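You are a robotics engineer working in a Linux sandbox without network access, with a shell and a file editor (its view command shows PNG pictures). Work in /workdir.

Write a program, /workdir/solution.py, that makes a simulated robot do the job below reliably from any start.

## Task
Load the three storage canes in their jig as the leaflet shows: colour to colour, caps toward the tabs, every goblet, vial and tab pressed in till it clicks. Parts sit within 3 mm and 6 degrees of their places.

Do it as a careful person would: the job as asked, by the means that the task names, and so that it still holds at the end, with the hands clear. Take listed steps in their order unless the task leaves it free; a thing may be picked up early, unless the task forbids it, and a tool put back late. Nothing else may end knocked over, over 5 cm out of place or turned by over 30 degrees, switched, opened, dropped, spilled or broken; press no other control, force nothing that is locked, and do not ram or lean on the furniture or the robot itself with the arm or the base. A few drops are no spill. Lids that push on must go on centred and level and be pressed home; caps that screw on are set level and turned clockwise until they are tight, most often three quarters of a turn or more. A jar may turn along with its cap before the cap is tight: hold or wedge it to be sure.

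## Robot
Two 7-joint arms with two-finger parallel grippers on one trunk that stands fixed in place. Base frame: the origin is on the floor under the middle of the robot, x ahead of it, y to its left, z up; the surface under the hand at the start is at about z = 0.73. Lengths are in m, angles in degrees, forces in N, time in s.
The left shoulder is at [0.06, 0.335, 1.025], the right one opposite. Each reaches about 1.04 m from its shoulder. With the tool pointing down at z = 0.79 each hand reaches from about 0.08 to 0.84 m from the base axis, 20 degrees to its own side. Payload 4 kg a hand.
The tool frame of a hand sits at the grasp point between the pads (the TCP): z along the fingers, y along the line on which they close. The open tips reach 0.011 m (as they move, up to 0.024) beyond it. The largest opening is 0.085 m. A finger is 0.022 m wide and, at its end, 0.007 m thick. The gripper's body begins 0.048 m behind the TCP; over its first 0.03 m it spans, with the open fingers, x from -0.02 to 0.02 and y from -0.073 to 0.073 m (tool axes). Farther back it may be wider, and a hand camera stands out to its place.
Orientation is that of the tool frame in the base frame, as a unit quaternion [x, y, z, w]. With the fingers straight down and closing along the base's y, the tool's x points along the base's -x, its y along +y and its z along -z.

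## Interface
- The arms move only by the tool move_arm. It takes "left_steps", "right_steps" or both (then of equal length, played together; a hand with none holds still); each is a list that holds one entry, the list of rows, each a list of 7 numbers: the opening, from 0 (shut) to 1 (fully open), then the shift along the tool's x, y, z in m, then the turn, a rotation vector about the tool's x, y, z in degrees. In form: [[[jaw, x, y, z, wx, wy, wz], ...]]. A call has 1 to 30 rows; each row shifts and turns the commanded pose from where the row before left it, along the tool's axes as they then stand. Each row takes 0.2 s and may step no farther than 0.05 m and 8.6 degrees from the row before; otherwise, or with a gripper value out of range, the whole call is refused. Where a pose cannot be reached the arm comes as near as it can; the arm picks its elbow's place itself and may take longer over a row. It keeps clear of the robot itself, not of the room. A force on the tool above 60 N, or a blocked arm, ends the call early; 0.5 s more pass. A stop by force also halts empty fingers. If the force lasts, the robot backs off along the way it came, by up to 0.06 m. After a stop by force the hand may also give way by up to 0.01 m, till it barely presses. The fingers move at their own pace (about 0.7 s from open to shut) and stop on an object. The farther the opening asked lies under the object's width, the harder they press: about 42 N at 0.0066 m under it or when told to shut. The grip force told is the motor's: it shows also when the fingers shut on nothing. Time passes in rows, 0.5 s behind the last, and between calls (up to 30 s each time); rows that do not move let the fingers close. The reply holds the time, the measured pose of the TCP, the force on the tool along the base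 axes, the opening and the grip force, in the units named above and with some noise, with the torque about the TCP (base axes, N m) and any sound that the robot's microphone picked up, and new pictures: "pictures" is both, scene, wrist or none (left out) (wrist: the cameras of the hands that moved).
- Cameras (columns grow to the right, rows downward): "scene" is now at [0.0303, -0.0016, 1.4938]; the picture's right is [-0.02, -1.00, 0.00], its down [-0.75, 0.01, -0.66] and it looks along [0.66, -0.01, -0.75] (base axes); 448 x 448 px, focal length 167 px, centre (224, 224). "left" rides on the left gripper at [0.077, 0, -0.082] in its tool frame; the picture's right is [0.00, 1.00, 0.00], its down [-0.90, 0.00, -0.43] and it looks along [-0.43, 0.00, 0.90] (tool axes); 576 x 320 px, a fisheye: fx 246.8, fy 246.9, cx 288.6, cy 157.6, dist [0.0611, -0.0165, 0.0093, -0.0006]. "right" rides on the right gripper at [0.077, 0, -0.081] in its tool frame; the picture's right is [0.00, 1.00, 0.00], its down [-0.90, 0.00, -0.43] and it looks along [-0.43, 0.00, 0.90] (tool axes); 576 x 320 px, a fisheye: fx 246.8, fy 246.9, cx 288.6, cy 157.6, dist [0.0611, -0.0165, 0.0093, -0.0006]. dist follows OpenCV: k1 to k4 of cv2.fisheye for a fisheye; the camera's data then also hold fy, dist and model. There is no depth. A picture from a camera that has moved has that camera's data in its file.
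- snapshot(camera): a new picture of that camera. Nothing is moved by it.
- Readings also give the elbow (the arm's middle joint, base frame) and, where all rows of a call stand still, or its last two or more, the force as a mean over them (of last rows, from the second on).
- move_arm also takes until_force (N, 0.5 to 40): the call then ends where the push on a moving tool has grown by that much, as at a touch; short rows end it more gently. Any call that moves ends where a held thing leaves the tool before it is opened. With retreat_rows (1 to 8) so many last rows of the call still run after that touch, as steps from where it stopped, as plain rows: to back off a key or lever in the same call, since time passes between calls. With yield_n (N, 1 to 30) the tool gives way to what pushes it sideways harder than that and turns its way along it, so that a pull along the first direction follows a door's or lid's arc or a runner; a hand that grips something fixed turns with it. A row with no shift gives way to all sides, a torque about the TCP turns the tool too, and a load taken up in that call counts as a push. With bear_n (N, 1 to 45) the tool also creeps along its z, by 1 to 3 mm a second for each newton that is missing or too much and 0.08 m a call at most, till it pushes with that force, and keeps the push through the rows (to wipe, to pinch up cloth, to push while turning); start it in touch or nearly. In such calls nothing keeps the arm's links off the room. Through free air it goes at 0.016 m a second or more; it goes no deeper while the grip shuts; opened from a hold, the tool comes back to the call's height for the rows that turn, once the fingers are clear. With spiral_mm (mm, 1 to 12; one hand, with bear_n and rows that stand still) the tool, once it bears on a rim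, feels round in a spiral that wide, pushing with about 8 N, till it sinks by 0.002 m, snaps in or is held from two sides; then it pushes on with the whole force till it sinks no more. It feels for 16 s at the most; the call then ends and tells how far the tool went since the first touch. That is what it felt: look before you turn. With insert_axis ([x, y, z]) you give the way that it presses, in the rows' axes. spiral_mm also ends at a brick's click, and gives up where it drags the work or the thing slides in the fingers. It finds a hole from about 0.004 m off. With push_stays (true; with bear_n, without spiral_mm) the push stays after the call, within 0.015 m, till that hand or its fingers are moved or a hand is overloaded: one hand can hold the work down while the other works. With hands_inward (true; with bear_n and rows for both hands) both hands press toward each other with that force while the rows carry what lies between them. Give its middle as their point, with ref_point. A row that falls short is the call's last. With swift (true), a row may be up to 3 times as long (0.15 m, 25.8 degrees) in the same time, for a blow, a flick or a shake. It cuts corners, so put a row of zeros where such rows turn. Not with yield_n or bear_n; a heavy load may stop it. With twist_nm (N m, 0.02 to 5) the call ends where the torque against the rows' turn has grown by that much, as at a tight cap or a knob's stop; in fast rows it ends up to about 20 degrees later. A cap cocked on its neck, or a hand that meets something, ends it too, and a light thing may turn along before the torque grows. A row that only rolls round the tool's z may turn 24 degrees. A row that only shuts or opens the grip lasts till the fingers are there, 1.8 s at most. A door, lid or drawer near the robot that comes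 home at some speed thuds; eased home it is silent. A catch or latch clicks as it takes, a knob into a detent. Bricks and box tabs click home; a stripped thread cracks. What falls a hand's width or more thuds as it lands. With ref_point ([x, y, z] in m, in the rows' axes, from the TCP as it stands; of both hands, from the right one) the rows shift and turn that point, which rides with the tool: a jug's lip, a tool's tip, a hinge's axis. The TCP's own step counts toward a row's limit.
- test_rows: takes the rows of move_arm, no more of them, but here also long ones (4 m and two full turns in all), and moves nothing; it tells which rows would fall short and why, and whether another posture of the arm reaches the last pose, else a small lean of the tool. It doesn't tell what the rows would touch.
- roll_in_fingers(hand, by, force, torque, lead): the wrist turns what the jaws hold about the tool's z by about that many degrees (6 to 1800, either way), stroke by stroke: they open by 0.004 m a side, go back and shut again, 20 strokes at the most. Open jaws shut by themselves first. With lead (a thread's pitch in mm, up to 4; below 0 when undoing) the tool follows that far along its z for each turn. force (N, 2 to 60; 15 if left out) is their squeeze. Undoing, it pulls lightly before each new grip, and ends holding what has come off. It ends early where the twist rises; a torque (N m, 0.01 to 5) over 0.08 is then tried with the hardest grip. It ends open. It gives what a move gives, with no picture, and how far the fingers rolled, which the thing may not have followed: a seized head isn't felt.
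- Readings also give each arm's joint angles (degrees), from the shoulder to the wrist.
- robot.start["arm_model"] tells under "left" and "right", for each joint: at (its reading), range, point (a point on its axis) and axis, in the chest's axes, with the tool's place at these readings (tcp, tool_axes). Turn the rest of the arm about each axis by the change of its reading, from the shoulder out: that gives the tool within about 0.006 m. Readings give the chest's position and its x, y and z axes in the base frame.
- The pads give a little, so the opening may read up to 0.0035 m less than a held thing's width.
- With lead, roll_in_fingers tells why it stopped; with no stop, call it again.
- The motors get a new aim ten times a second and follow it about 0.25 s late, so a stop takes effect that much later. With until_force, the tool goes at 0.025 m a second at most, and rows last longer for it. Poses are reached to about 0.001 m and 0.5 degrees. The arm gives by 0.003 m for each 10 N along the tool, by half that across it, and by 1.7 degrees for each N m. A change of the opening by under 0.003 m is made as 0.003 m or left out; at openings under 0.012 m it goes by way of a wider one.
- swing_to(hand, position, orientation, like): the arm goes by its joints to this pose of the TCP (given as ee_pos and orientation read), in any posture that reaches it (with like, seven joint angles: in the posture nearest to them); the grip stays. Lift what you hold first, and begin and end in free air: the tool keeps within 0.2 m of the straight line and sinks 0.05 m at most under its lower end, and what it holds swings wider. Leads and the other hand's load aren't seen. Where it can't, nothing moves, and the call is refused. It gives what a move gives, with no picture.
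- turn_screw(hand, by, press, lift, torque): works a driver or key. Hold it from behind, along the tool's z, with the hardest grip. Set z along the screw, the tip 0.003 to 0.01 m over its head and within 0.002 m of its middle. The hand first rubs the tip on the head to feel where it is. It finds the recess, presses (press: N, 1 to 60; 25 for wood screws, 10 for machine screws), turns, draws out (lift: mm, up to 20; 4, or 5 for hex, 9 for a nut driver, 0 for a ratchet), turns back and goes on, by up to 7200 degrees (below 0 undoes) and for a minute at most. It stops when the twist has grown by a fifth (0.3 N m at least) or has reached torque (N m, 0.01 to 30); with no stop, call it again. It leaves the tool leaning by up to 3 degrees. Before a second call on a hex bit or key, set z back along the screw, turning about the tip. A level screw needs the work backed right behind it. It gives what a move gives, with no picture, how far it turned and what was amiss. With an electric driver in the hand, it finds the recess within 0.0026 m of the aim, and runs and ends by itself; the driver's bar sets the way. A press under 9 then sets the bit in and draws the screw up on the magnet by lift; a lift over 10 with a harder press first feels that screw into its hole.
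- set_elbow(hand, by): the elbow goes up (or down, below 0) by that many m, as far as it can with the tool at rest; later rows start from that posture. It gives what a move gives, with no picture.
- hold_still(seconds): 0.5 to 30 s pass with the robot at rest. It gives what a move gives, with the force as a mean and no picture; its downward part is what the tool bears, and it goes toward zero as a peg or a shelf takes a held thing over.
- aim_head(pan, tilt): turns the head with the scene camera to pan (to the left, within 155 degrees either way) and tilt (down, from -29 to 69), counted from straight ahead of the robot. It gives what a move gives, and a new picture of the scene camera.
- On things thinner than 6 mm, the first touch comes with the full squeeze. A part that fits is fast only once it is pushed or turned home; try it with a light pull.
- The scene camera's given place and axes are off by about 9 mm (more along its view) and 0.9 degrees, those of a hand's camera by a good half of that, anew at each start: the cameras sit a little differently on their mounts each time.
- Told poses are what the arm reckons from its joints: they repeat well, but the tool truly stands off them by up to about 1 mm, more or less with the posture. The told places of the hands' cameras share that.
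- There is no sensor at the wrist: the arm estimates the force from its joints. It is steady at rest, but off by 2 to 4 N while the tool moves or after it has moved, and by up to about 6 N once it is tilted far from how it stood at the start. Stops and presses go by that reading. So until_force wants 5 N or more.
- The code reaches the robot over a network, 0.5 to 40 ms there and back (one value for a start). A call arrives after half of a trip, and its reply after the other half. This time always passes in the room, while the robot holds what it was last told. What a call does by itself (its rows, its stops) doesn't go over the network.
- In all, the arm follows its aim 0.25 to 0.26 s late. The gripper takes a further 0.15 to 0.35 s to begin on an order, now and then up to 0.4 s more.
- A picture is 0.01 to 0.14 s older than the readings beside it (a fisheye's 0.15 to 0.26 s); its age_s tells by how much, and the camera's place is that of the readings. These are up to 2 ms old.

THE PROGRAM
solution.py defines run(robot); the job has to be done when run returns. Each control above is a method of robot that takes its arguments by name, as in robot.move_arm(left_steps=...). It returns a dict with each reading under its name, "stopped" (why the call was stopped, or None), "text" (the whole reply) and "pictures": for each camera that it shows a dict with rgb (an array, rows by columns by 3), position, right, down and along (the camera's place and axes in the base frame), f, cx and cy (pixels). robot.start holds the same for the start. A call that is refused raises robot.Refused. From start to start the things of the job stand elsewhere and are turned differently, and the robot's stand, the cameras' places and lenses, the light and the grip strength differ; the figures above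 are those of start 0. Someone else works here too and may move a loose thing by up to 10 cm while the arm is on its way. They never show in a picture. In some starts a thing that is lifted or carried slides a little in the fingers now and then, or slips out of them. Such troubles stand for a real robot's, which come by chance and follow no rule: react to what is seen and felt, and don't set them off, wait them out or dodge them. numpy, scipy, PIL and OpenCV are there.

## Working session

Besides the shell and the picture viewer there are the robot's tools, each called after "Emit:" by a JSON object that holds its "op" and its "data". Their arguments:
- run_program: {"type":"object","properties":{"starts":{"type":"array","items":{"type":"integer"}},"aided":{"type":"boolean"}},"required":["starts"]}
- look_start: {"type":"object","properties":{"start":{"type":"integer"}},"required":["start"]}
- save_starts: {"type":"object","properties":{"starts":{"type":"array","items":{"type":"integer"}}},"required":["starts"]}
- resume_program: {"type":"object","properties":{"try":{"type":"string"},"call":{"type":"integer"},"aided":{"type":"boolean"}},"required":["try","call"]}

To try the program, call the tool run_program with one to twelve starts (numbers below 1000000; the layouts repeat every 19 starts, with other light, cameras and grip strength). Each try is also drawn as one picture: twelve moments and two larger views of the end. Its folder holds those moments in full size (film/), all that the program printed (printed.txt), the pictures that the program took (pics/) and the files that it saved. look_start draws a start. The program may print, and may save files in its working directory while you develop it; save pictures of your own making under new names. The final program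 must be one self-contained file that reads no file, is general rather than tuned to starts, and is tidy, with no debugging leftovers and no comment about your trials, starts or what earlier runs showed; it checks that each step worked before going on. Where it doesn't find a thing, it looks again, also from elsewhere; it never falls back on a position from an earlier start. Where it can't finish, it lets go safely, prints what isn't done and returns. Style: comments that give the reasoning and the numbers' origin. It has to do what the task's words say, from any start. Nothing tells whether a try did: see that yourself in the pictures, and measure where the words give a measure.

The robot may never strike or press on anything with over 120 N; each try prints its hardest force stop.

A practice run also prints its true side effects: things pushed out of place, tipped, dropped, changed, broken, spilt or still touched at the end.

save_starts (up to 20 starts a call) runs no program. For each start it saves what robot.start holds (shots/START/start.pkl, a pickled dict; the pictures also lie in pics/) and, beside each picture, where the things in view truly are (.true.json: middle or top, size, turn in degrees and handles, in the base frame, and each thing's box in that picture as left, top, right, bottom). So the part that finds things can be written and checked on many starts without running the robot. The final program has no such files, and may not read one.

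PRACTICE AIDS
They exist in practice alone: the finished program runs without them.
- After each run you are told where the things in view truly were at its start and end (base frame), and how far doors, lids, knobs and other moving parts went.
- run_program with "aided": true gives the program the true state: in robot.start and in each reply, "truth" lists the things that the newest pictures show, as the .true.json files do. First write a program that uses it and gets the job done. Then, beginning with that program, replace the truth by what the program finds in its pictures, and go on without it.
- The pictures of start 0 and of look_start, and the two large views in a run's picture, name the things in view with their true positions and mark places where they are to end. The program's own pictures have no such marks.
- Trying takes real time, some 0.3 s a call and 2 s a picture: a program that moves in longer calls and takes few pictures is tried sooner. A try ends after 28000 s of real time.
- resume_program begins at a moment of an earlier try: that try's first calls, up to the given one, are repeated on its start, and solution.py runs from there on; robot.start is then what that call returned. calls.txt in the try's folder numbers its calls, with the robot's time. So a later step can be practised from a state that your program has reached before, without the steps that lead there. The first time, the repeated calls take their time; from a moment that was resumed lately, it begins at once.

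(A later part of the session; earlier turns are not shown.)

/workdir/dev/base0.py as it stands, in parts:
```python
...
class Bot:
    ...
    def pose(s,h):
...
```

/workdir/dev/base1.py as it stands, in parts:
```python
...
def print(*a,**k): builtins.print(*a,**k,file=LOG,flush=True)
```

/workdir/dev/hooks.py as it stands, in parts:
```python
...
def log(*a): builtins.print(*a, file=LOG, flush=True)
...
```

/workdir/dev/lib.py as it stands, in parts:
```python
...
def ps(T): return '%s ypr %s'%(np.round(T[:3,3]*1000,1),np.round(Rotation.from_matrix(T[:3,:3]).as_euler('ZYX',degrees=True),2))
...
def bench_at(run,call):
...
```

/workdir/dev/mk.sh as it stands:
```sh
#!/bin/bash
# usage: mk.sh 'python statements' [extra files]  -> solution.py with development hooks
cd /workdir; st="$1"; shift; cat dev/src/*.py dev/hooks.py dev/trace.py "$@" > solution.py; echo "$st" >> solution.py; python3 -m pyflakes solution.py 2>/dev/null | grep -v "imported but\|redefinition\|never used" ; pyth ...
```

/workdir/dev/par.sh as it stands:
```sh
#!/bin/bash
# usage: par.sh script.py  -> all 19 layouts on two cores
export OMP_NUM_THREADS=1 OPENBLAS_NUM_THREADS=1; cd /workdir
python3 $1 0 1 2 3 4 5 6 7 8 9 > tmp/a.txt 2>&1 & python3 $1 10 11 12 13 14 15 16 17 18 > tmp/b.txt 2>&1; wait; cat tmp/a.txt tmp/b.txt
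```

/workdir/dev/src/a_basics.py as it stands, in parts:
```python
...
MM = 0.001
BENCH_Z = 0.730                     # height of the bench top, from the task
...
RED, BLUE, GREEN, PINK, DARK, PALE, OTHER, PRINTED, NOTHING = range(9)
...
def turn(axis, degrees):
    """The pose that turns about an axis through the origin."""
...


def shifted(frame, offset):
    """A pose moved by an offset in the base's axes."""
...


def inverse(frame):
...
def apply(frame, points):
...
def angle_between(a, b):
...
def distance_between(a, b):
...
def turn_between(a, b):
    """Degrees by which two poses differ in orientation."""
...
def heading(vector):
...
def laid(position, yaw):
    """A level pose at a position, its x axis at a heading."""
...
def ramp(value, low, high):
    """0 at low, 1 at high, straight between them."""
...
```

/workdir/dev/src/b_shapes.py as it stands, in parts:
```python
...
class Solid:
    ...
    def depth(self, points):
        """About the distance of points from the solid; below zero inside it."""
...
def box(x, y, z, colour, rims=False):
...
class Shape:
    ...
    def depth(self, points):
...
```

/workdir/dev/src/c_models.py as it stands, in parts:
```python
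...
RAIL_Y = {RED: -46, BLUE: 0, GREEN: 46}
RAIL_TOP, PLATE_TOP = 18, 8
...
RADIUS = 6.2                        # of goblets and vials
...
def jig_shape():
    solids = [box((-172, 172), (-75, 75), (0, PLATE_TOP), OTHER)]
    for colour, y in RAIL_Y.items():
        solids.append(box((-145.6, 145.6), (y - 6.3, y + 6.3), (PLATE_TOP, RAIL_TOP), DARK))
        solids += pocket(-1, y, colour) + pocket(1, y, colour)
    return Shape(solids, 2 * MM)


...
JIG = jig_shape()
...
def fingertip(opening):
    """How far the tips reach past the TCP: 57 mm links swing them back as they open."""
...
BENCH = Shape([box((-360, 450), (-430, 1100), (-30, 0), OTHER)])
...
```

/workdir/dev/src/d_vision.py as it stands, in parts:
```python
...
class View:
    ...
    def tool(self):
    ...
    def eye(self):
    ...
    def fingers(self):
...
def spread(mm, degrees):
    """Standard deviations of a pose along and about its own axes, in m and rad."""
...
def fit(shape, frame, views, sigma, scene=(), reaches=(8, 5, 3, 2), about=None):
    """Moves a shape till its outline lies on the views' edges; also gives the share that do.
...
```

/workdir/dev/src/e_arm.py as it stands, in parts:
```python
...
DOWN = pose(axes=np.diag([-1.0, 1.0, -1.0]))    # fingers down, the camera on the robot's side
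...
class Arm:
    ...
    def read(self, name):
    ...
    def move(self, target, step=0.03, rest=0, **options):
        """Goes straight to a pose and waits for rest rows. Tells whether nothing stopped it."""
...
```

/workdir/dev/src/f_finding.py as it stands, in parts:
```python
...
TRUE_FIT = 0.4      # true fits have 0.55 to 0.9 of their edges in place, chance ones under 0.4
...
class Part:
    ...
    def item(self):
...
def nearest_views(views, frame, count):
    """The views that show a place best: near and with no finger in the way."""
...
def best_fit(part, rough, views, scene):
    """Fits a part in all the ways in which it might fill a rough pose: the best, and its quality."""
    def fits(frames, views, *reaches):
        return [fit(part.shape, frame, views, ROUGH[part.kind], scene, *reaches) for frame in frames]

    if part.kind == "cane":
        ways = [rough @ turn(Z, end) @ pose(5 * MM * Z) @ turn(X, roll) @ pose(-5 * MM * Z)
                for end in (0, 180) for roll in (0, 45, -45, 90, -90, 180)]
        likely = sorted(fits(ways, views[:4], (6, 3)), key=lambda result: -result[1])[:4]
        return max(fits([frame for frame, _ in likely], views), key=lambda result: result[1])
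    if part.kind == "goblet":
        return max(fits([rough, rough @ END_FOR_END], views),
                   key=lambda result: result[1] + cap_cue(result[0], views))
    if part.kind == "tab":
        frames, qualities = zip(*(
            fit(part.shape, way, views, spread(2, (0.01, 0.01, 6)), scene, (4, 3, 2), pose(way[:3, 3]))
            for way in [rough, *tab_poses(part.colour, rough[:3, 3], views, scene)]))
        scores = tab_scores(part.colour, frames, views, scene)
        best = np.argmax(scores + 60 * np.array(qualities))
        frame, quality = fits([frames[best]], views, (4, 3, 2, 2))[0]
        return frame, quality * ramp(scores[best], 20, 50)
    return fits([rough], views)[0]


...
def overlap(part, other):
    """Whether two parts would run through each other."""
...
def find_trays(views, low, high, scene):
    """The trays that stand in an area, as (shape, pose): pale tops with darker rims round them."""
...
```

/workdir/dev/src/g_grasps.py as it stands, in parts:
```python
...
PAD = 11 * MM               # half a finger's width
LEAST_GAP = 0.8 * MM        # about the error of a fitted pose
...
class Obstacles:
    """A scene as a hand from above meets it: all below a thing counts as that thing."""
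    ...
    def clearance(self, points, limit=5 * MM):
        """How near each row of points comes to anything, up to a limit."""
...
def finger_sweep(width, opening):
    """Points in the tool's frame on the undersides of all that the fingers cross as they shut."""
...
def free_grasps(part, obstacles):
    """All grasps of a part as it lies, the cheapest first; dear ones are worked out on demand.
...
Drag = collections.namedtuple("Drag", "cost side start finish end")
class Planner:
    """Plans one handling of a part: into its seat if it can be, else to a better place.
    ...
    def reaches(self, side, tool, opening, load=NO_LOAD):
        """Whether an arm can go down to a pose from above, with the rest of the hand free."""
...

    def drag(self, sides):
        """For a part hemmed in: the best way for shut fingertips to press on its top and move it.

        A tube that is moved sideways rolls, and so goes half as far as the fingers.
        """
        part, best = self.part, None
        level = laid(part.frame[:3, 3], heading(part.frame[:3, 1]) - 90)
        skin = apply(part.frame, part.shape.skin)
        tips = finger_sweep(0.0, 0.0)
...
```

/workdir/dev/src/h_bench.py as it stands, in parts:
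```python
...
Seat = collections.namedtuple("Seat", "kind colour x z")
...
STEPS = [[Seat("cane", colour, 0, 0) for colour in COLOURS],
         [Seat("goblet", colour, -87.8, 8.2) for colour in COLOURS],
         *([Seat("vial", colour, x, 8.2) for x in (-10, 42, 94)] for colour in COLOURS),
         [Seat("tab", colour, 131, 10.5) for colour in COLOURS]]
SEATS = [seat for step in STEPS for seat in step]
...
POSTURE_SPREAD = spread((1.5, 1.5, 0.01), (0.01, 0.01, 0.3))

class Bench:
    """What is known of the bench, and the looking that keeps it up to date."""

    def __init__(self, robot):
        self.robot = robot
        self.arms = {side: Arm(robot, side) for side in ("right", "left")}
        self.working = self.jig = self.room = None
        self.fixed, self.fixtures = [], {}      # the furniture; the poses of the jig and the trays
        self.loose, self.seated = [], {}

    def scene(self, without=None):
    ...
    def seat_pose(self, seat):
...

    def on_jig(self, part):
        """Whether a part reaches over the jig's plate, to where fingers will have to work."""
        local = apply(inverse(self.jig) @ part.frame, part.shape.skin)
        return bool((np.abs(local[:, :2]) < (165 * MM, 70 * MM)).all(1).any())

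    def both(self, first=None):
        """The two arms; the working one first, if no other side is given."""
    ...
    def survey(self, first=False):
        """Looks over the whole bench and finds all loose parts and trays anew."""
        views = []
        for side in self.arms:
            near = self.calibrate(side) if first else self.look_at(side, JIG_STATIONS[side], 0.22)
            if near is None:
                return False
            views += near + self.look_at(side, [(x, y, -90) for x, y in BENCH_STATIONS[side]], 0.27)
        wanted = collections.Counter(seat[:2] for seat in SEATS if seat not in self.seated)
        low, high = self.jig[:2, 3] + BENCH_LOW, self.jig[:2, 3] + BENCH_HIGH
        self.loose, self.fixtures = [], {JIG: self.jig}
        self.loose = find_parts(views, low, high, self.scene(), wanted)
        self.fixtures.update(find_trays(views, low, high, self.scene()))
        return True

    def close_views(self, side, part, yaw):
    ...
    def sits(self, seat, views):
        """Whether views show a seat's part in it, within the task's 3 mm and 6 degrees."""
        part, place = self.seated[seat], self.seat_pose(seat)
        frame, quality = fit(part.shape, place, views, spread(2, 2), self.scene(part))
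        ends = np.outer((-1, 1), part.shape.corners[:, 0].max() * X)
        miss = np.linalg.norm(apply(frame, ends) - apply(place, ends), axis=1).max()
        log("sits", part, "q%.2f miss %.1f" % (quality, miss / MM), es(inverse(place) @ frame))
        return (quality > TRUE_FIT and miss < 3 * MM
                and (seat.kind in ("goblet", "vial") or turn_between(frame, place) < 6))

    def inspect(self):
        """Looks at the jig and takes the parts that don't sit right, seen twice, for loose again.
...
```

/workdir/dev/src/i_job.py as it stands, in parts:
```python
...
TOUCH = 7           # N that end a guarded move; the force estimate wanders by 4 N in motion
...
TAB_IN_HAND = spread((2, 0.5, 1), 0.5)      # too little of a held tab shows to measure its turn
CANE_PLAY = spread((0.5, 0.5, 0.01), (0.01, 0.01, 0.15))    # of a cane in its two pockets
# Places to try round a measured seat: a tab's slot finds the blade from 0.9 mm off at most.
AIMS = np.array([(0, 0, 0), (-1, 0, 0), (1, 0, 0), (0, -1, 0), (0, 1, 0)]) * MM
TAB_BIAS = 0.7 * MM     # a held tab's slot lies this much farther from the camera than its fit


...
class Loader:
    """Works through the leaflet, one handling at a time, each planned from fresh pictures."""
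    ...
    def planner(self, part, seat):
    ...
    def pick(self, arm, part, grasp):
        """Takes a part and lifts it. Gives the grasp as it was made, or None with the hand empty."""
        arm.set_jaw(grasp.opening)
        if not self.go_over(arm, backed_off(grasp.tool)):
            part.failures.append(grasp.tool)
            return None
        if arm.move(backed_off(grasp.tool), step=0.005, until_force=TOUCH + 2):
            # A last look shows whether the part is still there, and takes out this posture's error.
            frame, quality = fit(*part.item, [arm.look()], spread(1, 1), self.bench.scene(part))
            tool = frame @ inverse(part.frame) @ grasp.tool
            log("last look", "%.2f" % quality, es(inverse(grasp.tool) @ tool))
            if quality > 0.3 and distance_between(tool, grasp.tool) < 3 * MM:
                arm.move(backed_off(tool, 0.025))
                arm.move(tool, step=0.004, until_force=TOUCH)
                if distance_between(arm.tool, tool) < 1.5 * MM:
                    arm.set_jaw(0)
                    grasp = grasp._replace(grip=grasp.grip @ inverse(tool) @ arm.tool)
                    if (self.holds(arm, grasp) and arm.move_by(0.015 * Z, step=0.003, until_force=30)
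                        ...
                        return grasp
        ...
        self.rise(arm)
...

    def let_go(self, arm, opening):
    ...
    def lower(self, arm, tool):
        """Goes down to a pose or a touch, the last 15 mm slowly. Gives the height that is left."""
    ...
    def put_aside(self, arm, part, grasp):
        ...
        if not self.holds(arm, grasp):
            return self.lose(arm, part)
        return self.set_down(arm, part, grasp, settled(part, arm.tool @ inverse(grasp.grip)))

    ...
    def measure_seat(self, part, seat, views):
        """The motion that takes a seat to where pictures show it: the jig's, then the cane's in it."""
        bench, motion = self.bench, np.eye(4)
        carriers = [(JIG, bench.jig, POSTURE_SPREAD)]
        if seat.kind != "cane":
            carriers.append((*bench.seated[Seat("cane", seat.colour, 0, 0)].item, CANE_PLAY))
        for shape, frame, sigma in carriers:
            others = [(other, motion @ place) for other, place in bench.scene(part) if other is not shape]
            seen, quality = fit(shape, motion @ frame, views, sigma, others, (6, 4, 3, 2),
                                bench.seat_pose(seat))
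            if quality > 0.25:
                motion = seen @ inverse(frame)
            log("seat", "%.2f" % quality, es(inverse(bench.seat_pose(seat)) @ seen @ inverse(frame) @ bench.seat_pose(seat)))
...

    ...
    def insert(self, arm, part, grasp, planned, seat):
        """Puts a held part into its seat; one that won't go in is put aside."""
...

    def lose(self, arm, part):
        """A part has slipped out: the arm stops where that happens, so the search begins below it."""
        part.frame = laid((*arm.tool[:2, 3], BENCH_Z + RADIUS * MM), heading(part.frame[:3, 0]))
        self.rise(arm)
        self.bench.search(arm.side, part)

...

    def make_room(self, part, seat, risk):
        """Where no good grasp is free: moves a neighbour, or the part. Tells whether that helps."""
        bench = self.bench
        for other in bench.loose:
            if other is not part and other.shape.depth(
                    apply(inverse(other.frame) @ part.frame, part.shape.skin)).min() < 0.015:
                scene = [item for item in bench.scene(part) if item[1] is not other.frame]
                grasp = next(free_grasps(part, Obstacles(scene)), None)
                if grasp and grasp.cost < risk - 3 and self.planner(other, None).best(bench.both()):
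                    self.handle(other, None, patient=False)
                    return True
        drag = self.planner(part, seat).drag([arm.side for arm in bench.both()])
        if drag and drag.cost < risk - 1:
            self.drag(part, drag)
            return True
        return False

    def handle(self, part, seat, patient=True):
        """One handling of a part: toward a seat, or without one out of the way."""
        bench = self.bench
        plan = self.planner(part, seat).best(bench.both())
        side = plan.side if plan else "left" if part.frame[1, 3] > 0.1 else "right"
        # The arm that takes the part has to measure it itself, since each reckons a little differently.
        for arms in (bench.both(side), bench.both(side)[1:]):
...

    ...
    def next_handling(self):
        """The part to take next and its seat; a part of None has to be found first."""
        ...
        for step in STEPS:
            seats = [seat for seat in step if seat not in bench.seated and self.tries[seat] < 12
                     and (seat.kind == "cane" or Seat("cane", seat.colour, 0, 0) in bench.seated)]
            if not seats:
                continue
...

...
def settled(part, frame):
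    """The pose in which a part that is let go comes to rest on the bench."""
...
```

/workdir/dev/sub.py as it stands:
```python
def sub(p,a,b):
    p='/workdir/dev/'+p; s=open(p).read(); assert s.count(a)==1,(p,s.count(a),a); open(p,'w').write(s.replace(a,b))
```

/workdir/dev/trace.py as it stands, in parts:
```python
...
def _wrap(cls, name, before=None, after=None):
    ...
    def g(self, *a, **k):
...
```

```bash
cd /workdir && cp -r dev/src dev/src_017 && python3 - <<'E'
import sys; sys.path.insert(0,'dev')
from sub import sub
# (a) canes may not sink into the ground
sub('src/c_models.py','''    solids = [box((-172, 172), (-75, 75), (0, PLATE_TOP), OTHER)]''','''    solids = [box((-172, 172), (-75, 75), (-30, PLATE_TOP), OTHER)]     # down into the bench''')
sub('src/f_finding.py','''    if part.kind == "cane":
        ways = [rough @ turn(Z, end) @ pose(5 * MM * Z) @ turn(X, roll) @ pose(-5 * MM * Z)
                for end in (0, 180) for roll in (0, 45, -45, 90, -90, 180)]
        likely = sorted(fits(ways, views[:4], (6, 3)), key=lambda result: -result[1])[:4]
        return max(fits([frame for frame, _ in likely], views), key=lambda result: result[1])
''','''    def above_ground(result):
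        """Clips that are sunk into the bench or the plate can't be missed, so they would fit well."""
        corners = apply(result[0], part.shape.corners)
        height = min(shape.depth(apply(inverse(frame), corners)).min()
                     for shape, frame in scene if shape in (BENCH, JIG))
        return result[1] * ramp(height, -12 * MM, -3 * MM)

    if part.kind == "cane":
        ways = [rough @ turn(Z, end) @ pose(5 * MM * Z) @ turn(X, roll) @ pose(-5 * MM * Z)
                for end in (0, 180) for roll in (0, 45, -45, 90, -90, 180)]
        likely = sorted(fits(ways, views[:4], (6, 3)), key=above_ground)[-4:]
        return max(fits([frame for frame, _ in likely], views), key=above_ground)
''')
# (b) sits
sub('src/h_bench.py','''        """Whether views show a seat's part in it, within the task's 3 mm and 6 degrees."""
        part, place = self.seated[seat], self.seat_pose(seat)
        frame, quality = fit(part.shape, place, views, spread(2, 2), self.scene(part))
        ends = np.outer((-1, 1), part.shape.corners[:, 0].max() * X)
        miss = np.linalg.norm(apply(frame, ends) - apply(place, ends), axis=1).max()
''','''        """Whether views show a seat's part in it, within the task's 3 mm and 6 degrees.

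        Pictures tell heights only to some 3 mm, so these count by half. A part that has clicked
        is held in place by its clips, and is allowed 2 mm more for the pictures' error.
        """
        part, place = self.seated[seat], self.seat_pose(seat)
        frame, quality = fit(part.shape, place, views, spread(2, 2), self.scene(part))
        ends = np.outer((-1, 1), part.shape.corners[:, 0].max() * X)
        miss = np.linalg.norm((apply(frame, ends) - apply(place, ends)) * (1, 1, 0.5), axis=1).max()
''')
sub('src/h_bench.py','''        return (quality > TRUE_FIT and miss < 3 * MM
                and (seat.kind in ("goblet", "vial") or turn_between(frame, place) < 6))
''','''        return (quality > TRUE_FIT and miss < (3 if seat.kind == "cane" else 5) * MM
                and (seat.kind != "cane" or turn_between(frame, place) < 6))
''')
# (d) survey
sub('src/h_bench.py','''        self.fixtures.update(find_trays(views, low, high, self.scene()))
        return True
''','''        # A part that lies loose in its seat has its cane's colour behind it and is easily missed.
        for seat in filter(self.is_open, SEATS):
            if wanted[seat[:2]] > sum((part.kind, part.colour) == seat[:2] for part in self.loose):
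                part, place = Part(seat.kind, seat.colour), self.seat_pose(seat)
                part.frame, quality = fit(part.shape, place, nearest_views(views, place, 5),
                                          spread(3, 3), self.scene())
                if quality > 0.6 and not any(overlap(part, other) for other in self.loose):
                    self.loose.append(part)
        self.fixtures.update(find_trays(views, low, high, self.scene()))
        return True
''')
sub('src/h_bench.py','''    def on_jig(self, part):''','''    def is_open(self, seat):
        """Whether a seat is still to be filled, and can be: a part's seat needs its cane."""
        return seat not in self.seated and (seat.kind == "cane" or cane_of(seat) in self.seated)

    def on_jig(self, part):''')
sub('src/h_bench.py','''

class Bench:''','''

def cane_of(seat):
    return Seat("cane", seat.colour, 0, 0)


class Bench:''')
f='src/i_job.py'
sub(f,'''            seats = [seat for seat in step if seat not in bench.seated and self.tries[seat] < 12
                     and (seat.kind == "cane" or Seat("cane", seat.colour, 0, 0) in bench.seated)]
''','''            seats = [seat for seat in step if bench.is_open(seat) and self.tries[seat] < 12]
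''')
# (e) aims, carrier
sub(f,'''CANE_PLAY = spread((0.5, 0.5, 0.01), (0.01, 0.01, 0.15))    # of a cane in its two pockets
# Places to try round a measured seat: a tab's slot finds the blade from 0.9 mm off at most.
AIMS = np.array([(0, 0, 0), (-1, 0, 0), (1, 0, 0), (0, -1, 0), (0, 1, 0)]) * MM
TAB_BIAS = 0.7 * MM     # a held tab's slot lies this much farther from the camera than its fit
''','''CANE_PLAY = spread((0.7, 0.3, 0.01), (0.01, 0.01, 0.15))    # of a cane in its two pockets
# Places to try round a measured seat: a tab's slot finds the blade from 0.9 mm off at most.
AIMS = np.array([(0, 0, 0), (-1, 0, 0), (1, 0, 0), (-2, 0, 0), (2, 0, 0), (0, -1, 0), (0, 1, 0)]) * MM
TAB_BIAS = 0.35 * MM    # a held tab lies about this much farther from the camera than it looks
''')
sub(f,'''        """The motion that takes a seat to where pictures show it: the jig's, then the cane's in it."""
        bench, motion = self.bench, np.eye(4)
        carriers = [(JIG, bench.jig, POSTURE_SPREAD)]
        if seat.kind != "cane":
            carriers.append((*bench.seated[Seat("cane", seat.colour, 0, 0)].item, CANE_PLAY))
''','''        """The motion that takes a seat to where pictures show it: the jig's, then the cane's in it.

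        The nearest part that is clicked into the cane shows its place along the rail best.
        """
        bench, motion = self.bench, np.eye(4)
        carriers = [(JIG, bench.jig, POSTURE_SPREAD)]
        if seat.kind != "cane":
            mark = min((other for other in bench.seated if other.colour == seat.colour),
                       key=lambda other: (other.kind != "vial", other.kind != "cane", abs(other.x - seat.x)))
            carriers.append((*bench.seated[mark].item, CANE_PLAY))
''')
sub(f,'''The nearest part that is clicked into the cane shows its place along the rail best.''','''A vial that is clicked into the cane shows its place along the rail better than the cane does.''')
# (f) arrival
sub(f,'''                arm.move(tool, step=0.004, until_force=TOUCH)
                if distance_between(arm.tool, tool) < 1.5 * MM:
''','''                untouched = arm.move(tool, step=0.004, until_force=TOUCH)
                if distance_between(arm.tool, tool) < (2.5 if untouched else 1.5) * MM:
''')
# (c) lose
sub(f,'''            return self.lose(arm, part)
''','''            return self.lose(arm, part, grasp)
''')
sub(f,'''    def lose(self, arm, part):
        """A part has slipped out: the arm stops where that happens, so the search begins below it."""
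        part.frame = laid((*arm.tool[:2, 3], BENCH_Z + RADIUS * MM), heading(part.frame[:3, 0]))
''','''    def lose(self, arm, part, grasp):
        """A part has slipped out: the arm stops where that happens, so the search begins below it."""
        part.frame = settled(part, arm.tool @ inverse(grasp.grip))
        if self.bench.on_jig(part):
            part.frame = shifted(part.frame, RAIL_TOP * MM * Z)
''')
sub(f,'''        drag = self.planner(part, seat).drag([arm.side for arm in bench.both()])
        if drag and drag.cost < risk - 1:
''','''        planner, sides = self.planner(part, seat), [arm.side for arm in bench.both()]
        drag = planner.drag(sides) or planner.out_of_groove(bench.jig, sides)
        if drag and drag.cost < risk - 1:
''')
s=open('dev/src/g_grasps.py').read()
a=s.index('    def drag(self, sides):')
s=s[:a]+'''    def stroke(self, spot, travel, yaw, sides):
        """An arm that can press shut fingertips on the part and move them, and their two poses."""
        skin = apply(self.part.frame, self.part.shape.skin)
        top = skin[np.linalg.norm((skin - spot)[:, :2], axis=1) < 1.3 * PAD, 2].max()
        way = np.outer(np.linspace(0, 1, 2 + int(np.linalg.norm(travel) / 0.008)), travel)
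        for quarter, side in itertools.product((90, -90, 0, 180), sides):
            start = laid((*spot[:2], top + fingertip(0.0)), yaw + quarter) @ DOWN
            ends = start, shifted(start, travel)
            if (self.obstacles.clearance(way[:, None] + apply(start, finger_sweep(0.0, 0.0))).min() > LEAST_GAP
                    and all(self.reaches(side, tool, 0.0) for tool in ends)):
                return side, *ends
        return None

    def drag(self, sides):
        """For a part hemmed in: the best way to press on its top and move it to a free grasp.

        A tube that is moved sideways rolls, and so goes half as far as the fingers.
        """
        part, best = self.part, None
        yaw = heading(part.frame[:3, 1]) - 90
        skin = apply(part.frame, part.shape.skin)
        for x, y in ((0, 7), (0, -7), (0, 10), (0, -10), (0, 15), (0, -15),
                     (15, 0), (-15, 0), (30, 0), (-30, 0)):
            shift = apply(turn(Z, yaw), np.array([x, y, 0]) * MM)
            # Raised a little, the part is clear of what it lies on, and meets only what bars its way.
            if min(self.obstacles.clearance(skin + share * shift + 2 * MM * Z) for share in (0.5, 1)) < 0:
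                continue
            moved = Part(part.kind, part.colour, shifted(part.frame, shift))
            grasp = next(free_grasps(moved, self.obstacles), None)
            cost = math.hypot(x, y) / 10 + (x != 0) + (grasp.cost if grasp else np.inf)
            if cost < (best.cost if best else np.inf):
                lead = shift / 2 * (part.kind in ("goblet", "vial") and y != 0)
                spots = np.outer((0, 0.35, -0.35, 0.7, -0.7), part.shape.corners[:, 0].max() * X)
                strokes = (self.stroke(spot - lead, shift + 2 * lead, yaw, sides)
                           for spot in apply(part.frame, spots))
                best = next((Drag(cost, *stroke, moved.frame) for stroke in strokes if stroke), best)
        return best

    def out_of_groove(self, jig, sides):
        """For a part between two rails: a drag by its leading end to the edge of the plate.

        The end blocks leave a tube 6 mm of play, so that end is first rolled toward the middle.
        """
        local = inverse(jig) @ self.part.frame
        skin, (x, y, _) = apply(local, self.part.shape.skin) / MM, local[:3, 3] / MM
        if self.part.kind == "cane" or abs(x) > 160 or abs(y) > 40:
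            return None
        groove = math.copysign(RAIL_Y[GREEN] / 2, y)
        for end in np.array([1, -1]) * math.copysign(1, x):
            ahead = end * skin[:, 0]
            front = skin[ahead > ahead.max() - 16].mean(0)
            # Till a pad's width of it is past the blocks, or its middle is at the plate's edge.
            length = min(185 - ahead.max(), 166 - end * x)
            way = [(end * step, groove + side, PLATE_TOP + 2) for side in (-5, 5)
                   for step in np.arange(ahead.max(), ahead.max() + length, 2)]
            if length < 10 or self.obstacles.clearance(apply(jig, np.array(way) * MM)) < 0:
                continue
            aside = math.copysign(3, front[1] - groove) * (abs(front[1] - groove) > 4)
            travel = jig[:3, :3] @ (-2 * aside * Y if aside else end * length * X) * MM
            stroke = self.stroke(apply(jig, np.array([front[0], groove + aside, 0]) * MM), travel,
                                 heading(jig[:3, 0]), sides)
            if stroke:
                return Drag(8, *stroke, shifted(self.part.frame, travel / (2 if aside else 1)))
        return None
'''
open('dev/src/g_grasps.py','w').write(s)
E
cat >> dev/trace.py <<'E'
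_wrap(Planner, 'out_of_groove', None, lambda r, s, *a: r and '%.1f %s %s -> %s' % (r.cost, r.side, ps(r.start), ps(r.finish)))
E
dev/mk.sh ''; cat > tmp/g2.py <<'E'
exec(open('/workdir/dev/lib.py').read())
def pl(p): return p and '%s %s cost %.1f grasp %.1f w%.1f open%.1f slant %d'%(p.side,'SEAT' if p.seated else 'bench',p.cost,p.grasp.cost,p.grasp.width/MM,p.grasp.opening/MM,angle_between(p.grasp.tool[:3,2],-Z))
b=bench_at('017_start34',165); L=Loader(b)
p=next(p for p in b.loose if str(p)=='red cane')
for dy in (0,2,-2,4,-4,7,-7):
    p.frame=laid((0.635+dy*MM,-0.091,0.738),-89)
    P=L.planner(p,SEATS[0]); r=P.best(b.both()); d=None if r else P.drag(['right','left'])
    print('cane',dy,pl(r),d and (d.cost,ps(d.end)))
b=bench_at('017_start56',336); L=Loader(b)
for kind in ('goblet','vial','tab'):
  p=next(p for p in b.loose if str(p)=='green '+kind); keep=p.frame
  for x,y,yaw in ((-88,23,0),(-88,33,0),(-88,13,180),(-88,23,12),(-60,28,0),(20,-23,0),(100,-30,5),(20,-23,45)):
    if yaw==45 and kind!='tab': continue
    p.frame=b.jig@laid((x*MM,y*MM,0.008+(0.0062 if kind!='tab' else 0.0085)),yaw); t=time.time()
    P=L.planner(p,next(s for s in SEATS if s[:2]==(kind,GREEN))); r=P.best(b.both()); d=g=None
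    if not r or r.grasp.cost>5:
        d=P.drag(['right','left']); g=P.out_of_groove(b.jig,['right','left'])
    J=lambda T: np.round(apply(inverse(b.jig),T[:3,3])/MM,1)
    print(kind,x,y,yaw,pl(r),'drag',d and (round(d.cost,1),J(d.end)),'groove',g and (g.side,J(g.start),J(g.finish)),'%.0fs'%(time.time()-t))
  p.frame=keep
E
OMP_NUM_THREADS=1 python3 tmp/g2.py
```

```text
cane 0 right SEAT cost 0.8 grasp 0.4 w10.0 open22.0 slant 0 None
cane 2 right SEAT cost 1.2 grasp 0.8 w10.0 open22.0 slant 0 None
cane -2 right SEAT cost 0.8 grasp 0.4 w10.0 open22.0 slant 0 None
cane 4 right SEAT cost 1.4 grasp 1.0 w10.0 open22.0 slant 0 None
cane -4 right SEAT cost 1.0 grasp 0.6 w10.0 open22.0 slant 0 None
cane 7 right SEAT cost 1.6 grasp 1.2 w10.0 open22.0 slant 0 None
cane -7 right SEAT cost 1.4 grasp 1.0 w10.0 open22.0 slant 0 None
goblet -88 23 0 None drag None groove None 7s
goblet -88 33 0 None drag None groove None 4s
goblet -88 13 180 None drag None groove None 4s
goblet -88 23 12 None drag None groove None 1s
goblet -60 28 0 None drag None groove None 6s
goblet 20 -23 0 None drag None groove ('right', array([ 60.1, -23. ,  44.4]), array([177.6, -23. ,  44.4])) 5s
goblet 100 -30 5 None drag None groove ('right', array([140.1, -23. ,  44.4]), array([177.2, -23. ,  44.4])) 2s
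vial -88 23 0 right bench cost 5.4 grasp 1.0 w46.0 open58.0 slant 0 drag None groove None 2s
vial -88 33 0 right bench cost 6.9 grasp 2.5 w46.0 open58.0 slant 0 drag None groove None 1s
vial -88 13 180 right bench cost 7.7 grasp 2.5 w46.0 open58.0 slant 0 drag None groove None 1s
vial -88 23 12 right bench cost 7.8 grasp 3.5 w47.0 open59.0 slant 0 drag None groove None 2s
vial -60 28 0 right bench cost 5.8 grasp 1.4 w46.0 open58.0 slant 0 drag None groove None 1s
vial 20 -23 0 right bench cost 5.4 grasp 1.0 w46.0 open58.0 slant 0 drag None groove None 2s
vial 100 -30 5 right bench cost 9.1 grasp 4.8 w47.0 open52.2 slant 0 drag None groove None 2s
tab -88 23 0 right bench cost 4.4 grasp 0.0 w12.0 open24.0 slant 0 drag None groove None 2s
tab -88 33 0 right bench cost 5.2 grasp 0.8 w12.0 open20.0 slant 0 drag None groove None 2s
tab -88 13 180 right bench cost 5.8 grasp 0.7 w12.0 open20.0 slant 0 drag None groove None 1s
tab -88 23 12 right bench cost 6.6 grasp 2.2 w12.0 open20.0 slant 0 drag None groove None 2s
tab -60 28 0 right bench cost 4.8 grasp 0.4 w12.0 open24.0 slant 0 drag None groove None 1s
tab 20 -23 0 right bench cost 4.4 grasp 0.0 w12.0 open24.0 slant 0 drag None groove None 1s
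tab 100 -30 5 right bench cost 5.6 grasp 1.3 w12.0 open24.0 slant 0 drag None groove None 1s
tab 20 -23 45 right bench cost 16.7 grasp 12.2 w12.0 open27.9 slant 29 drag (np.float64(8.7), array([ 15.1, -18.1,  16.5])) groove ('right', array([ 21.5, -23. ,  49.2]), array([167.5, -23. ,  49.2])) 1s
```

```bash
cd /workdir && timeout 570 dev/par.sh dev/t_find.py
```

```text
0 18 42s c0.84 g0.87 v0.82 t0.72 | blue tab d[ 0 -1  0] yaw-28 up[-1.   0.1  0. ] q0.72;
1 18 40s c0.82 g0.81 v0.74 t0.73 | red tab d[ 1  0 -1] yaw-88 up[0.1 1.  0.1] q0.80;
2 18 43s c0.84 g0.85 v0.82 t0.82 | 
3 18 44s c0.79 g0.74 v0.72 t0.75 | 
4 18 43s c0.79 g0.81 v0.76 t0.73 | red tab d[-2  0 -2] yaw-1 up[-0.1  1.   0. ] q0.84;
5 18 44s c0.86 g0.84 v0.77 t0.84 | red tab d[0 0 0] yaw-90 up[-1.   0.   0.1] q0.87;
6 18 44s c0.85 g0.86 v0.78 t0.86 | 
7 18 44s c0.82 g0.80 v0.76 t0.80 | 
8 18 44s c0.85 g0.83 v0.78 t0.82 | 
9 18 44s c0.82 g0.86 v0.78 t0.78 | 
10 18 41s c0.78 g0.87 v0.77 t0.82 | 
11 18 39s c0.83 g0.89 v0.80 t0.80 | 
12 18 41s c0.80 g0.81 v0.81 t0.75 | green goblet d[ 9 10  0] yaw179 up[ 0. -0.  1.] q0.85; red tab d[1 1 1] yaw2 up[-1.  -0.1  0.1] q0.79;
13 18 44s c0.79 g0.73 v0.78 t0.72 | red tab d[1 1 0] yaw89 up[-1.  0. -0.] q0.72;
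14 18 44s c0.83 g0.86 v0.80 t0.82 | blue tab d[-1  1 -1] yaw-89 up[-1.   0.  -0.1] q0.82;
15 18 44s c0.81 g0.85 v0.70 t0.78 | 
16 18 44s c0.83 g0.91 v0.70 t0.82 | 
17 18 44s c0.84 g0.80 v0.78 t0.86 | 
18 18 44s c0.80 g0.86 v0.75 t0.68 | red tab d[-1 -1 -1] yaw-89 up[-1.  0.  0.] q0.68; blue tab d[0 0 0] yaw-80 up[-1.   0.1  0.1] q0.80;
```

```bash
cd /workdir && cat > tmp/g3.py <<'E'
exec(open('/workdir/dev/lib.py').read())
b=bench_at('017_start56',336); L=Loader(b)
J=lambda T: np.round(apply(inverse(b.jig),T[:3,3])/MM,1)
print([(str(p),J(p.frame)) for p in b.loose if abs(J(p.frame)[1])<60],[J(f) for f in b.fixtures.values()])
p=next(p for p in b.loose if str(p)=='green goblet')
p.frame=b.jig@laid((-88*MM,23*MM,0.0142),0)
P=L.planner(p,None)
for x in range(-200,200,10):
    way=np.array([(x,23+s,10) for s in(-5,5)])*MM
    tool=laid(apply(b.jig,np.array([x,23,20.4])*MM)+fingertip(0)*Z,heading(b.jig[:3,0])+90)@DOWN
    print(x,'%.1f %.1f'%(P.obstacles.clearance(apply(b.jig,way))/MM,P.obstacles.clearance(apply(tool,finger_sweep(0.,0.)))/MM),end=' | ')
E
OMP_NUM_THREADS=1 python3 tmp/g3.py
```

```text
[('green goblet', array([338.7,  56.8,  10.6])), ('blue vial', array([-186.2,   20.9,    6.4])), ('green vial', array([-370.4,   17.4,    6.5])), ('blue tab', array([181.9,  37.5,   6.5]))] [array([ 0.1, -0.5,  0. ]), array([-272.5,   30.4,   -0. ]), array([285.6,   5.9,  -0. ]), array([-13.4, 163.3,   0. ])]
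-200 4.8 5.0 | -190 -4.4 5.0 | -180 -0.7 5.0 | -170 5.0 4.2 | -160 5.0 1.2 | -150 5.0 1.2 | -140 5.0 1.2 | -130 5.0 2.2 | -120 5.0 3.8 | -110 5.0 3.8 | -100 5.0 3.8 | -90 5.0 5.0 | -80 5.0 5.0 | -70 5.0 3.8 | -60 5.0 3.8 | -50 5.0 3.8 | -40 5.0 3.8 | -30 5.0 3.8 | -20 5.0 3.8 | -10 5.0 3.8 | 0 5.0 4.5 | 10 5.0 3.8 | 20 5.0 3.8 | 30 5.0 3.8 | 40 5.0 3.8 | 50 5.0 3.8 | 60 5.0 3.8 | 70 5.0 3.8 | 80 5.0 3.8 | 90 5.0 3.8 | 100 5.0 3.8 | 110 5.0 5.0 | 120 5.0 5.0 | 130 5.0 2.4 | 140 5.0 1.2 | 150 5.0 1.2 | 160 5.0 1.2 | 170 5.0 4.2 | 180 -0.2 5.0 | 190 4.3 5.0 | 
```

```bash
cd /workdir && python3 - <<'E'
import sys; sys.path.insert(0,'dev')
from sub import sub
s=open('dev/src/i_job.py').read()
a=s.index('    def make_room('); b=s.index('    def handle(')
s=s[:a]+'''    def make_room(self, part, seat, risk):
        """Where no good grasp is free: moves a neighbour, or the part. Tells whether that helps."""
        bench, sides = self.bench, [arm.side for arm in self.bench.both()]
        without = {other: [item for item in bench.scene(part) if item[1] is not other.frame]
                   for other in bench.loose if other is not part}
        for other, scene in without.items():
            if other.shape.depth(apply(inverse(other.frame) @ part.frame, part.shape.skin)).min() < 0.015:
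                grasp = next(free_grasps(part, Obstacles(scene)), None)
                if grasp and grasp.cost < risk - 3 and self.planner(other, None).best(bench.both()):
                    self.handle(other, None, patient=False)
                    return True
        planner = self.planner(part, seat)
        drag = planner.drag(sides) or planner.out_of_groove(bench.jig, sides)
        if drag and drag.cost < risk - 1:
            self.drag(part, drag)
            return True
        for other, scene in without.items():    # one of them may bar the way out of a groove
            if not drag and risk > 9 and Planner(bench.room, scene, part, None).out_of_groove(bench.jig, sides):
                self.handle(other, None, patient=False)
                return True
        return False

'''+s[b:]
open('dev/src/i_job.py','w').write(s)
E
cat > dev/x_groove.py <<'E'

_load0 = Loader.load
def _load(self):
    b = self.bench
    def until(done):
        while not done():
            part, seat = self.next_handling()
            if not part: raise StopIteration
            self.handle(part, seat)
    def drop(colour, x, y):
        part = next(p for p in b.loose if (p.kind, p.colour) == ('goblet', colour))
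        seat = next(s for s in SEATS if s[:2] == ('goblet', colour))
        def ins(self, arm, part, grasp, planned, seat):
            end = b.jig @ pose(np.array([x, y, 14.2 + 17]) * MM) @ inverse(b.seat_pose(seat)) @ planned
            arm.move(shifted(end @ grasp.grip, 0.02 * Z)); self.lower(arm, end @ grasp.grip)
            log('X TROUBLE dropped in groove'); part.frame = shifted(end, -0.017 * Z); self.let_go(arm, grasp.width + 6 * MM); ins.done = True
        ins.done = False; keep = Loader.insert; Loader.insert = ins
        for _ in range(4):
            if not ins.done: self.handle(part, seat)
        Loader.insert = keep
    until(lambda: len(b.seated) == 3)
    drop(GREEN, -88, 27)
    until(lambda: len(b.seated) == 5)
    last = next(s for s in STEPS[1] if s not in b.seated)
    drop(last.colour, -70, 19 if last.colour == RED else -19)
    until(lambda: len(b.seated) == 6)
Loader.load = _load
E
dev/mk.sh '' dev/x_groove.py
```

```text
(no output)
```

Emit:
{"op": "run_program", "data": {"starts": [34,37]}}

```text
start 34: the program ran to its end; ended at 1702 s after 989 calls; force stops 0; side effects: none; picture: runs/018_start34/film.png
truly, at the start (base frame, m): red storage cane middle [0.635, -0.091, 0.744], turned -89.0 degrees; blue storage cane middle [0.78, -0.1, 0.748], turned -90.0 degrees; green storage cane middle [0.82, -0.1, 0.748], turned -90.0 degrees; red straw goblet middle [0.781, -0.373, 0.736], turned 152.0 degrees; red practice vial middle [0.776, 0.309, 0.736], turned 100.0 degrees; red practice vial middle [0.877, 0.172, 0.736], turned -44.0 degrees; red practice vial middle [0.682, 0.171, 0.74], turned -33.0 degrees; red cane tab middle [0.621, -0.464, 0.736], turned -104.0 degrees; blue straw goblet middle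 [0.54, -0.264, 0.741], turned -5.0 degrees; blue practice vial middle [0.484, 0.166, 0.736], turned -117.0 degrees; blue practice vial middle [0.648, 0.272, 0.736], turned 8.0 degrees; blue practice vial middle [0.68, 0.015, 0.744], turned -119.0 degrees; blue cane tab middle [0.527, -0.213, 0.736], turned 69.0 degrees; green straw goblet middle [0.494, -0.139, 0.736], turned 131.0 degrees; green practice vial middle [0.432, 0.213, 0.736], turned -56.0 degrees; green practice vial middle [0.734, 0.005, 0.744], turned -32.0 degrees
truly, at the end (base frame, m): red storage cane middle [0.611, -0.1, 0.754], turned -90.0 degrees; blue storage cane middle [0.657, -0.1, 0.754], turned -90.0 degrees; green storage cane middle [0.703, -0.101, 0.754], turned -90.0 degrees; red straw goblet middle [0.677, -0.006, 0.744], turned -94.0 degrees; red practice vial middle [0.611, -0.09, 0.756], turned -90.0 degrees; red practice vial middle [0.682, 0.171, 0.74], turned -33.0 degrees; red cane tab middle [0.621, -0.464, 0.736], turned -104.0 degrees; blue straw goblet middle [0.657, -0.012, 0.756], turned -90.0 degrees; blue practice vial middle [0.484, 0.166, 0.736], turned -117.0 degrees; blue practice vial middle [0.517, -0.02, 0.736], turned -90.0 degrees; blue cane tab middle [0.527, -0.213, 0.736], turned 69.0 degrees; green straw goblet middle [0.703, -0.013, 0.756], turned -90.0 degrees; green practice vial middle [0.432, 0.213, 0.736], turned -56.0 degrees; green practice vial middle [0.397, -0.121, 0.736], turned -90.0 degrees; green practice vial middle [0.581, 0.094, 0.736], turned -175.0 degrees; green cane tab middle [0.755, -0.305, 0.736], turned -76.0 degrees
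Not done: the red goblet at -88 mm along its rail.
Not done: the red vial at 42 mm along its rail.
Not done: the red vial at 94 mm along its rail.
Not done: the blue vial at -10 mm along its rail.
Not done: the blue vial at 42 mm along its rail.
Not done: the blue vial at 94 mm along its rail.
Not done: the green vial at -10 mm along its rail.
Not done: the green vial at 42 mm along its rail.
Not done: the green vial at 94 mm along its rail.
Not done: the red tab at 131 mm along its rail.
Not done: the blue tab at 131 mm along its rail.
Not done: the green tab at 131 mm along its rail.

start 37: the program ran to its end; ended at 1837 s after 1027 calls; force stops 0; side effects: none; picture: runs/018_start37/film.png
truly, at the start (base frame, m): red storage cane middle [0.81, -0.05, 0.748], turned -90.0 degrees; blue storage cane middle [0.699, -0.091, 0.738], turned 92.0 degrees; green storage cane middle [0.77, -0.05, 0.748], turned -90.0 degrees; red straw goblet middle [0.416, -0.119, 0.736], turned -16.0 degrees; red practice vial middle [0.51, 0.05, 0.736], turned 79.0 degrees; red practice vial middle [0.702, 0.133, 0.736], turned -24.0 degrees; red practice vial middle [0.771, 0.216, 0.736], turned 70.0 degrees; red cane tab middle [0.78, -0.366, 0.736], turned 173.0 degrees; blue straw goblet middle [0.449, -0.284, 0.736], turned -62.0 degrees; blue practice vial middle [0.628, 0.136, 0.736], turned -155.0 degrees; blue practice vial middle [0.894, 0.205, 0.736], turned -68.0 degrees; blue practice vial middle [0.79, 0.37, 0.736], turned 70.0 degrees; blue cane tab middle [0.645, -0.232, 0.736], turned 16.0 degrees; green straw goblet middle [0.664, -0.389, 0.74], turned -111.0 degrees; green practice vial middle [0.786, 0.138, 0.736], turned 104.0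 degrees; green practice vial middle [0.624, 0.32, 0.736], turned -1.0 degrees
truly, at the end (base frame, m): red storage cane middle [0.561, -0.05, 0.754], turned -90.0 degrees; blue storage cane middle [0.607, -0.049, 0.754], turned -90.0 degrees; green storage cane middle [0.653, -0.051, 0.754], turned -90.0 degrees; red straw goblet middle [0.561, 0.038, 0.756], turned -90.0 degrees; red practice vial middle [0.51, 0.05, 0.736], turned 79.0 degrees; red practice vial middle [0.702, 0.133, 0.736], turned -24.0 degrees; red practice vial middle [0.561, -0.04, 0.756], turned -90.0 degrees; red cane tab middle [0.78, -0.366, 0.736], turned 173.0 degrees; blue straw goblet middle [0.607, 0.039, 0.756], turned -90.0 degrees; blue practice vial middle [0.367, -0.009, 0.736], turned -91.0 degrees; blue cane tab middle [0.645, -0.232, 0.736], turned 16.0 degrees; green straw goblet middle [0.631, 0.046, 0.744], turned -88.0 degrees; green practice vial middle [0.403, -0.053, 0.736], turned -147.0 degrees; green cane tab middle [0.744, -0.307, 0.736], turned 156.0 degrees; red coarse drive middle [0.53, 0.472, 0.745], turned -90.0 degrees; gold holder arm middle [0.53, 0.405, 0.74], turned 0.0 degrees
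Not done: the green goblet at -88 mm along its rail.
Not done: the red vial at 42 mm along its rail.
Not done: the red vial at 94 mm along its rail.
Not done: the blue vial at -10 mm along its rail.
Not done: the blue vial at 42 mm along its rail.
Not done: the blue vial at 94 mm along its rail.
Not done: the green vial at -10 mm along its rail.
Not done: the green vial at 42 mm along its rail.
Not done: the green vial at 94 mm along its rail.
Not done: the red tab at 131 mm along its rail.
Not done: the blue tab at 131 mm along its rail.
Not done: the green tab at 131 mm along its rail.
```

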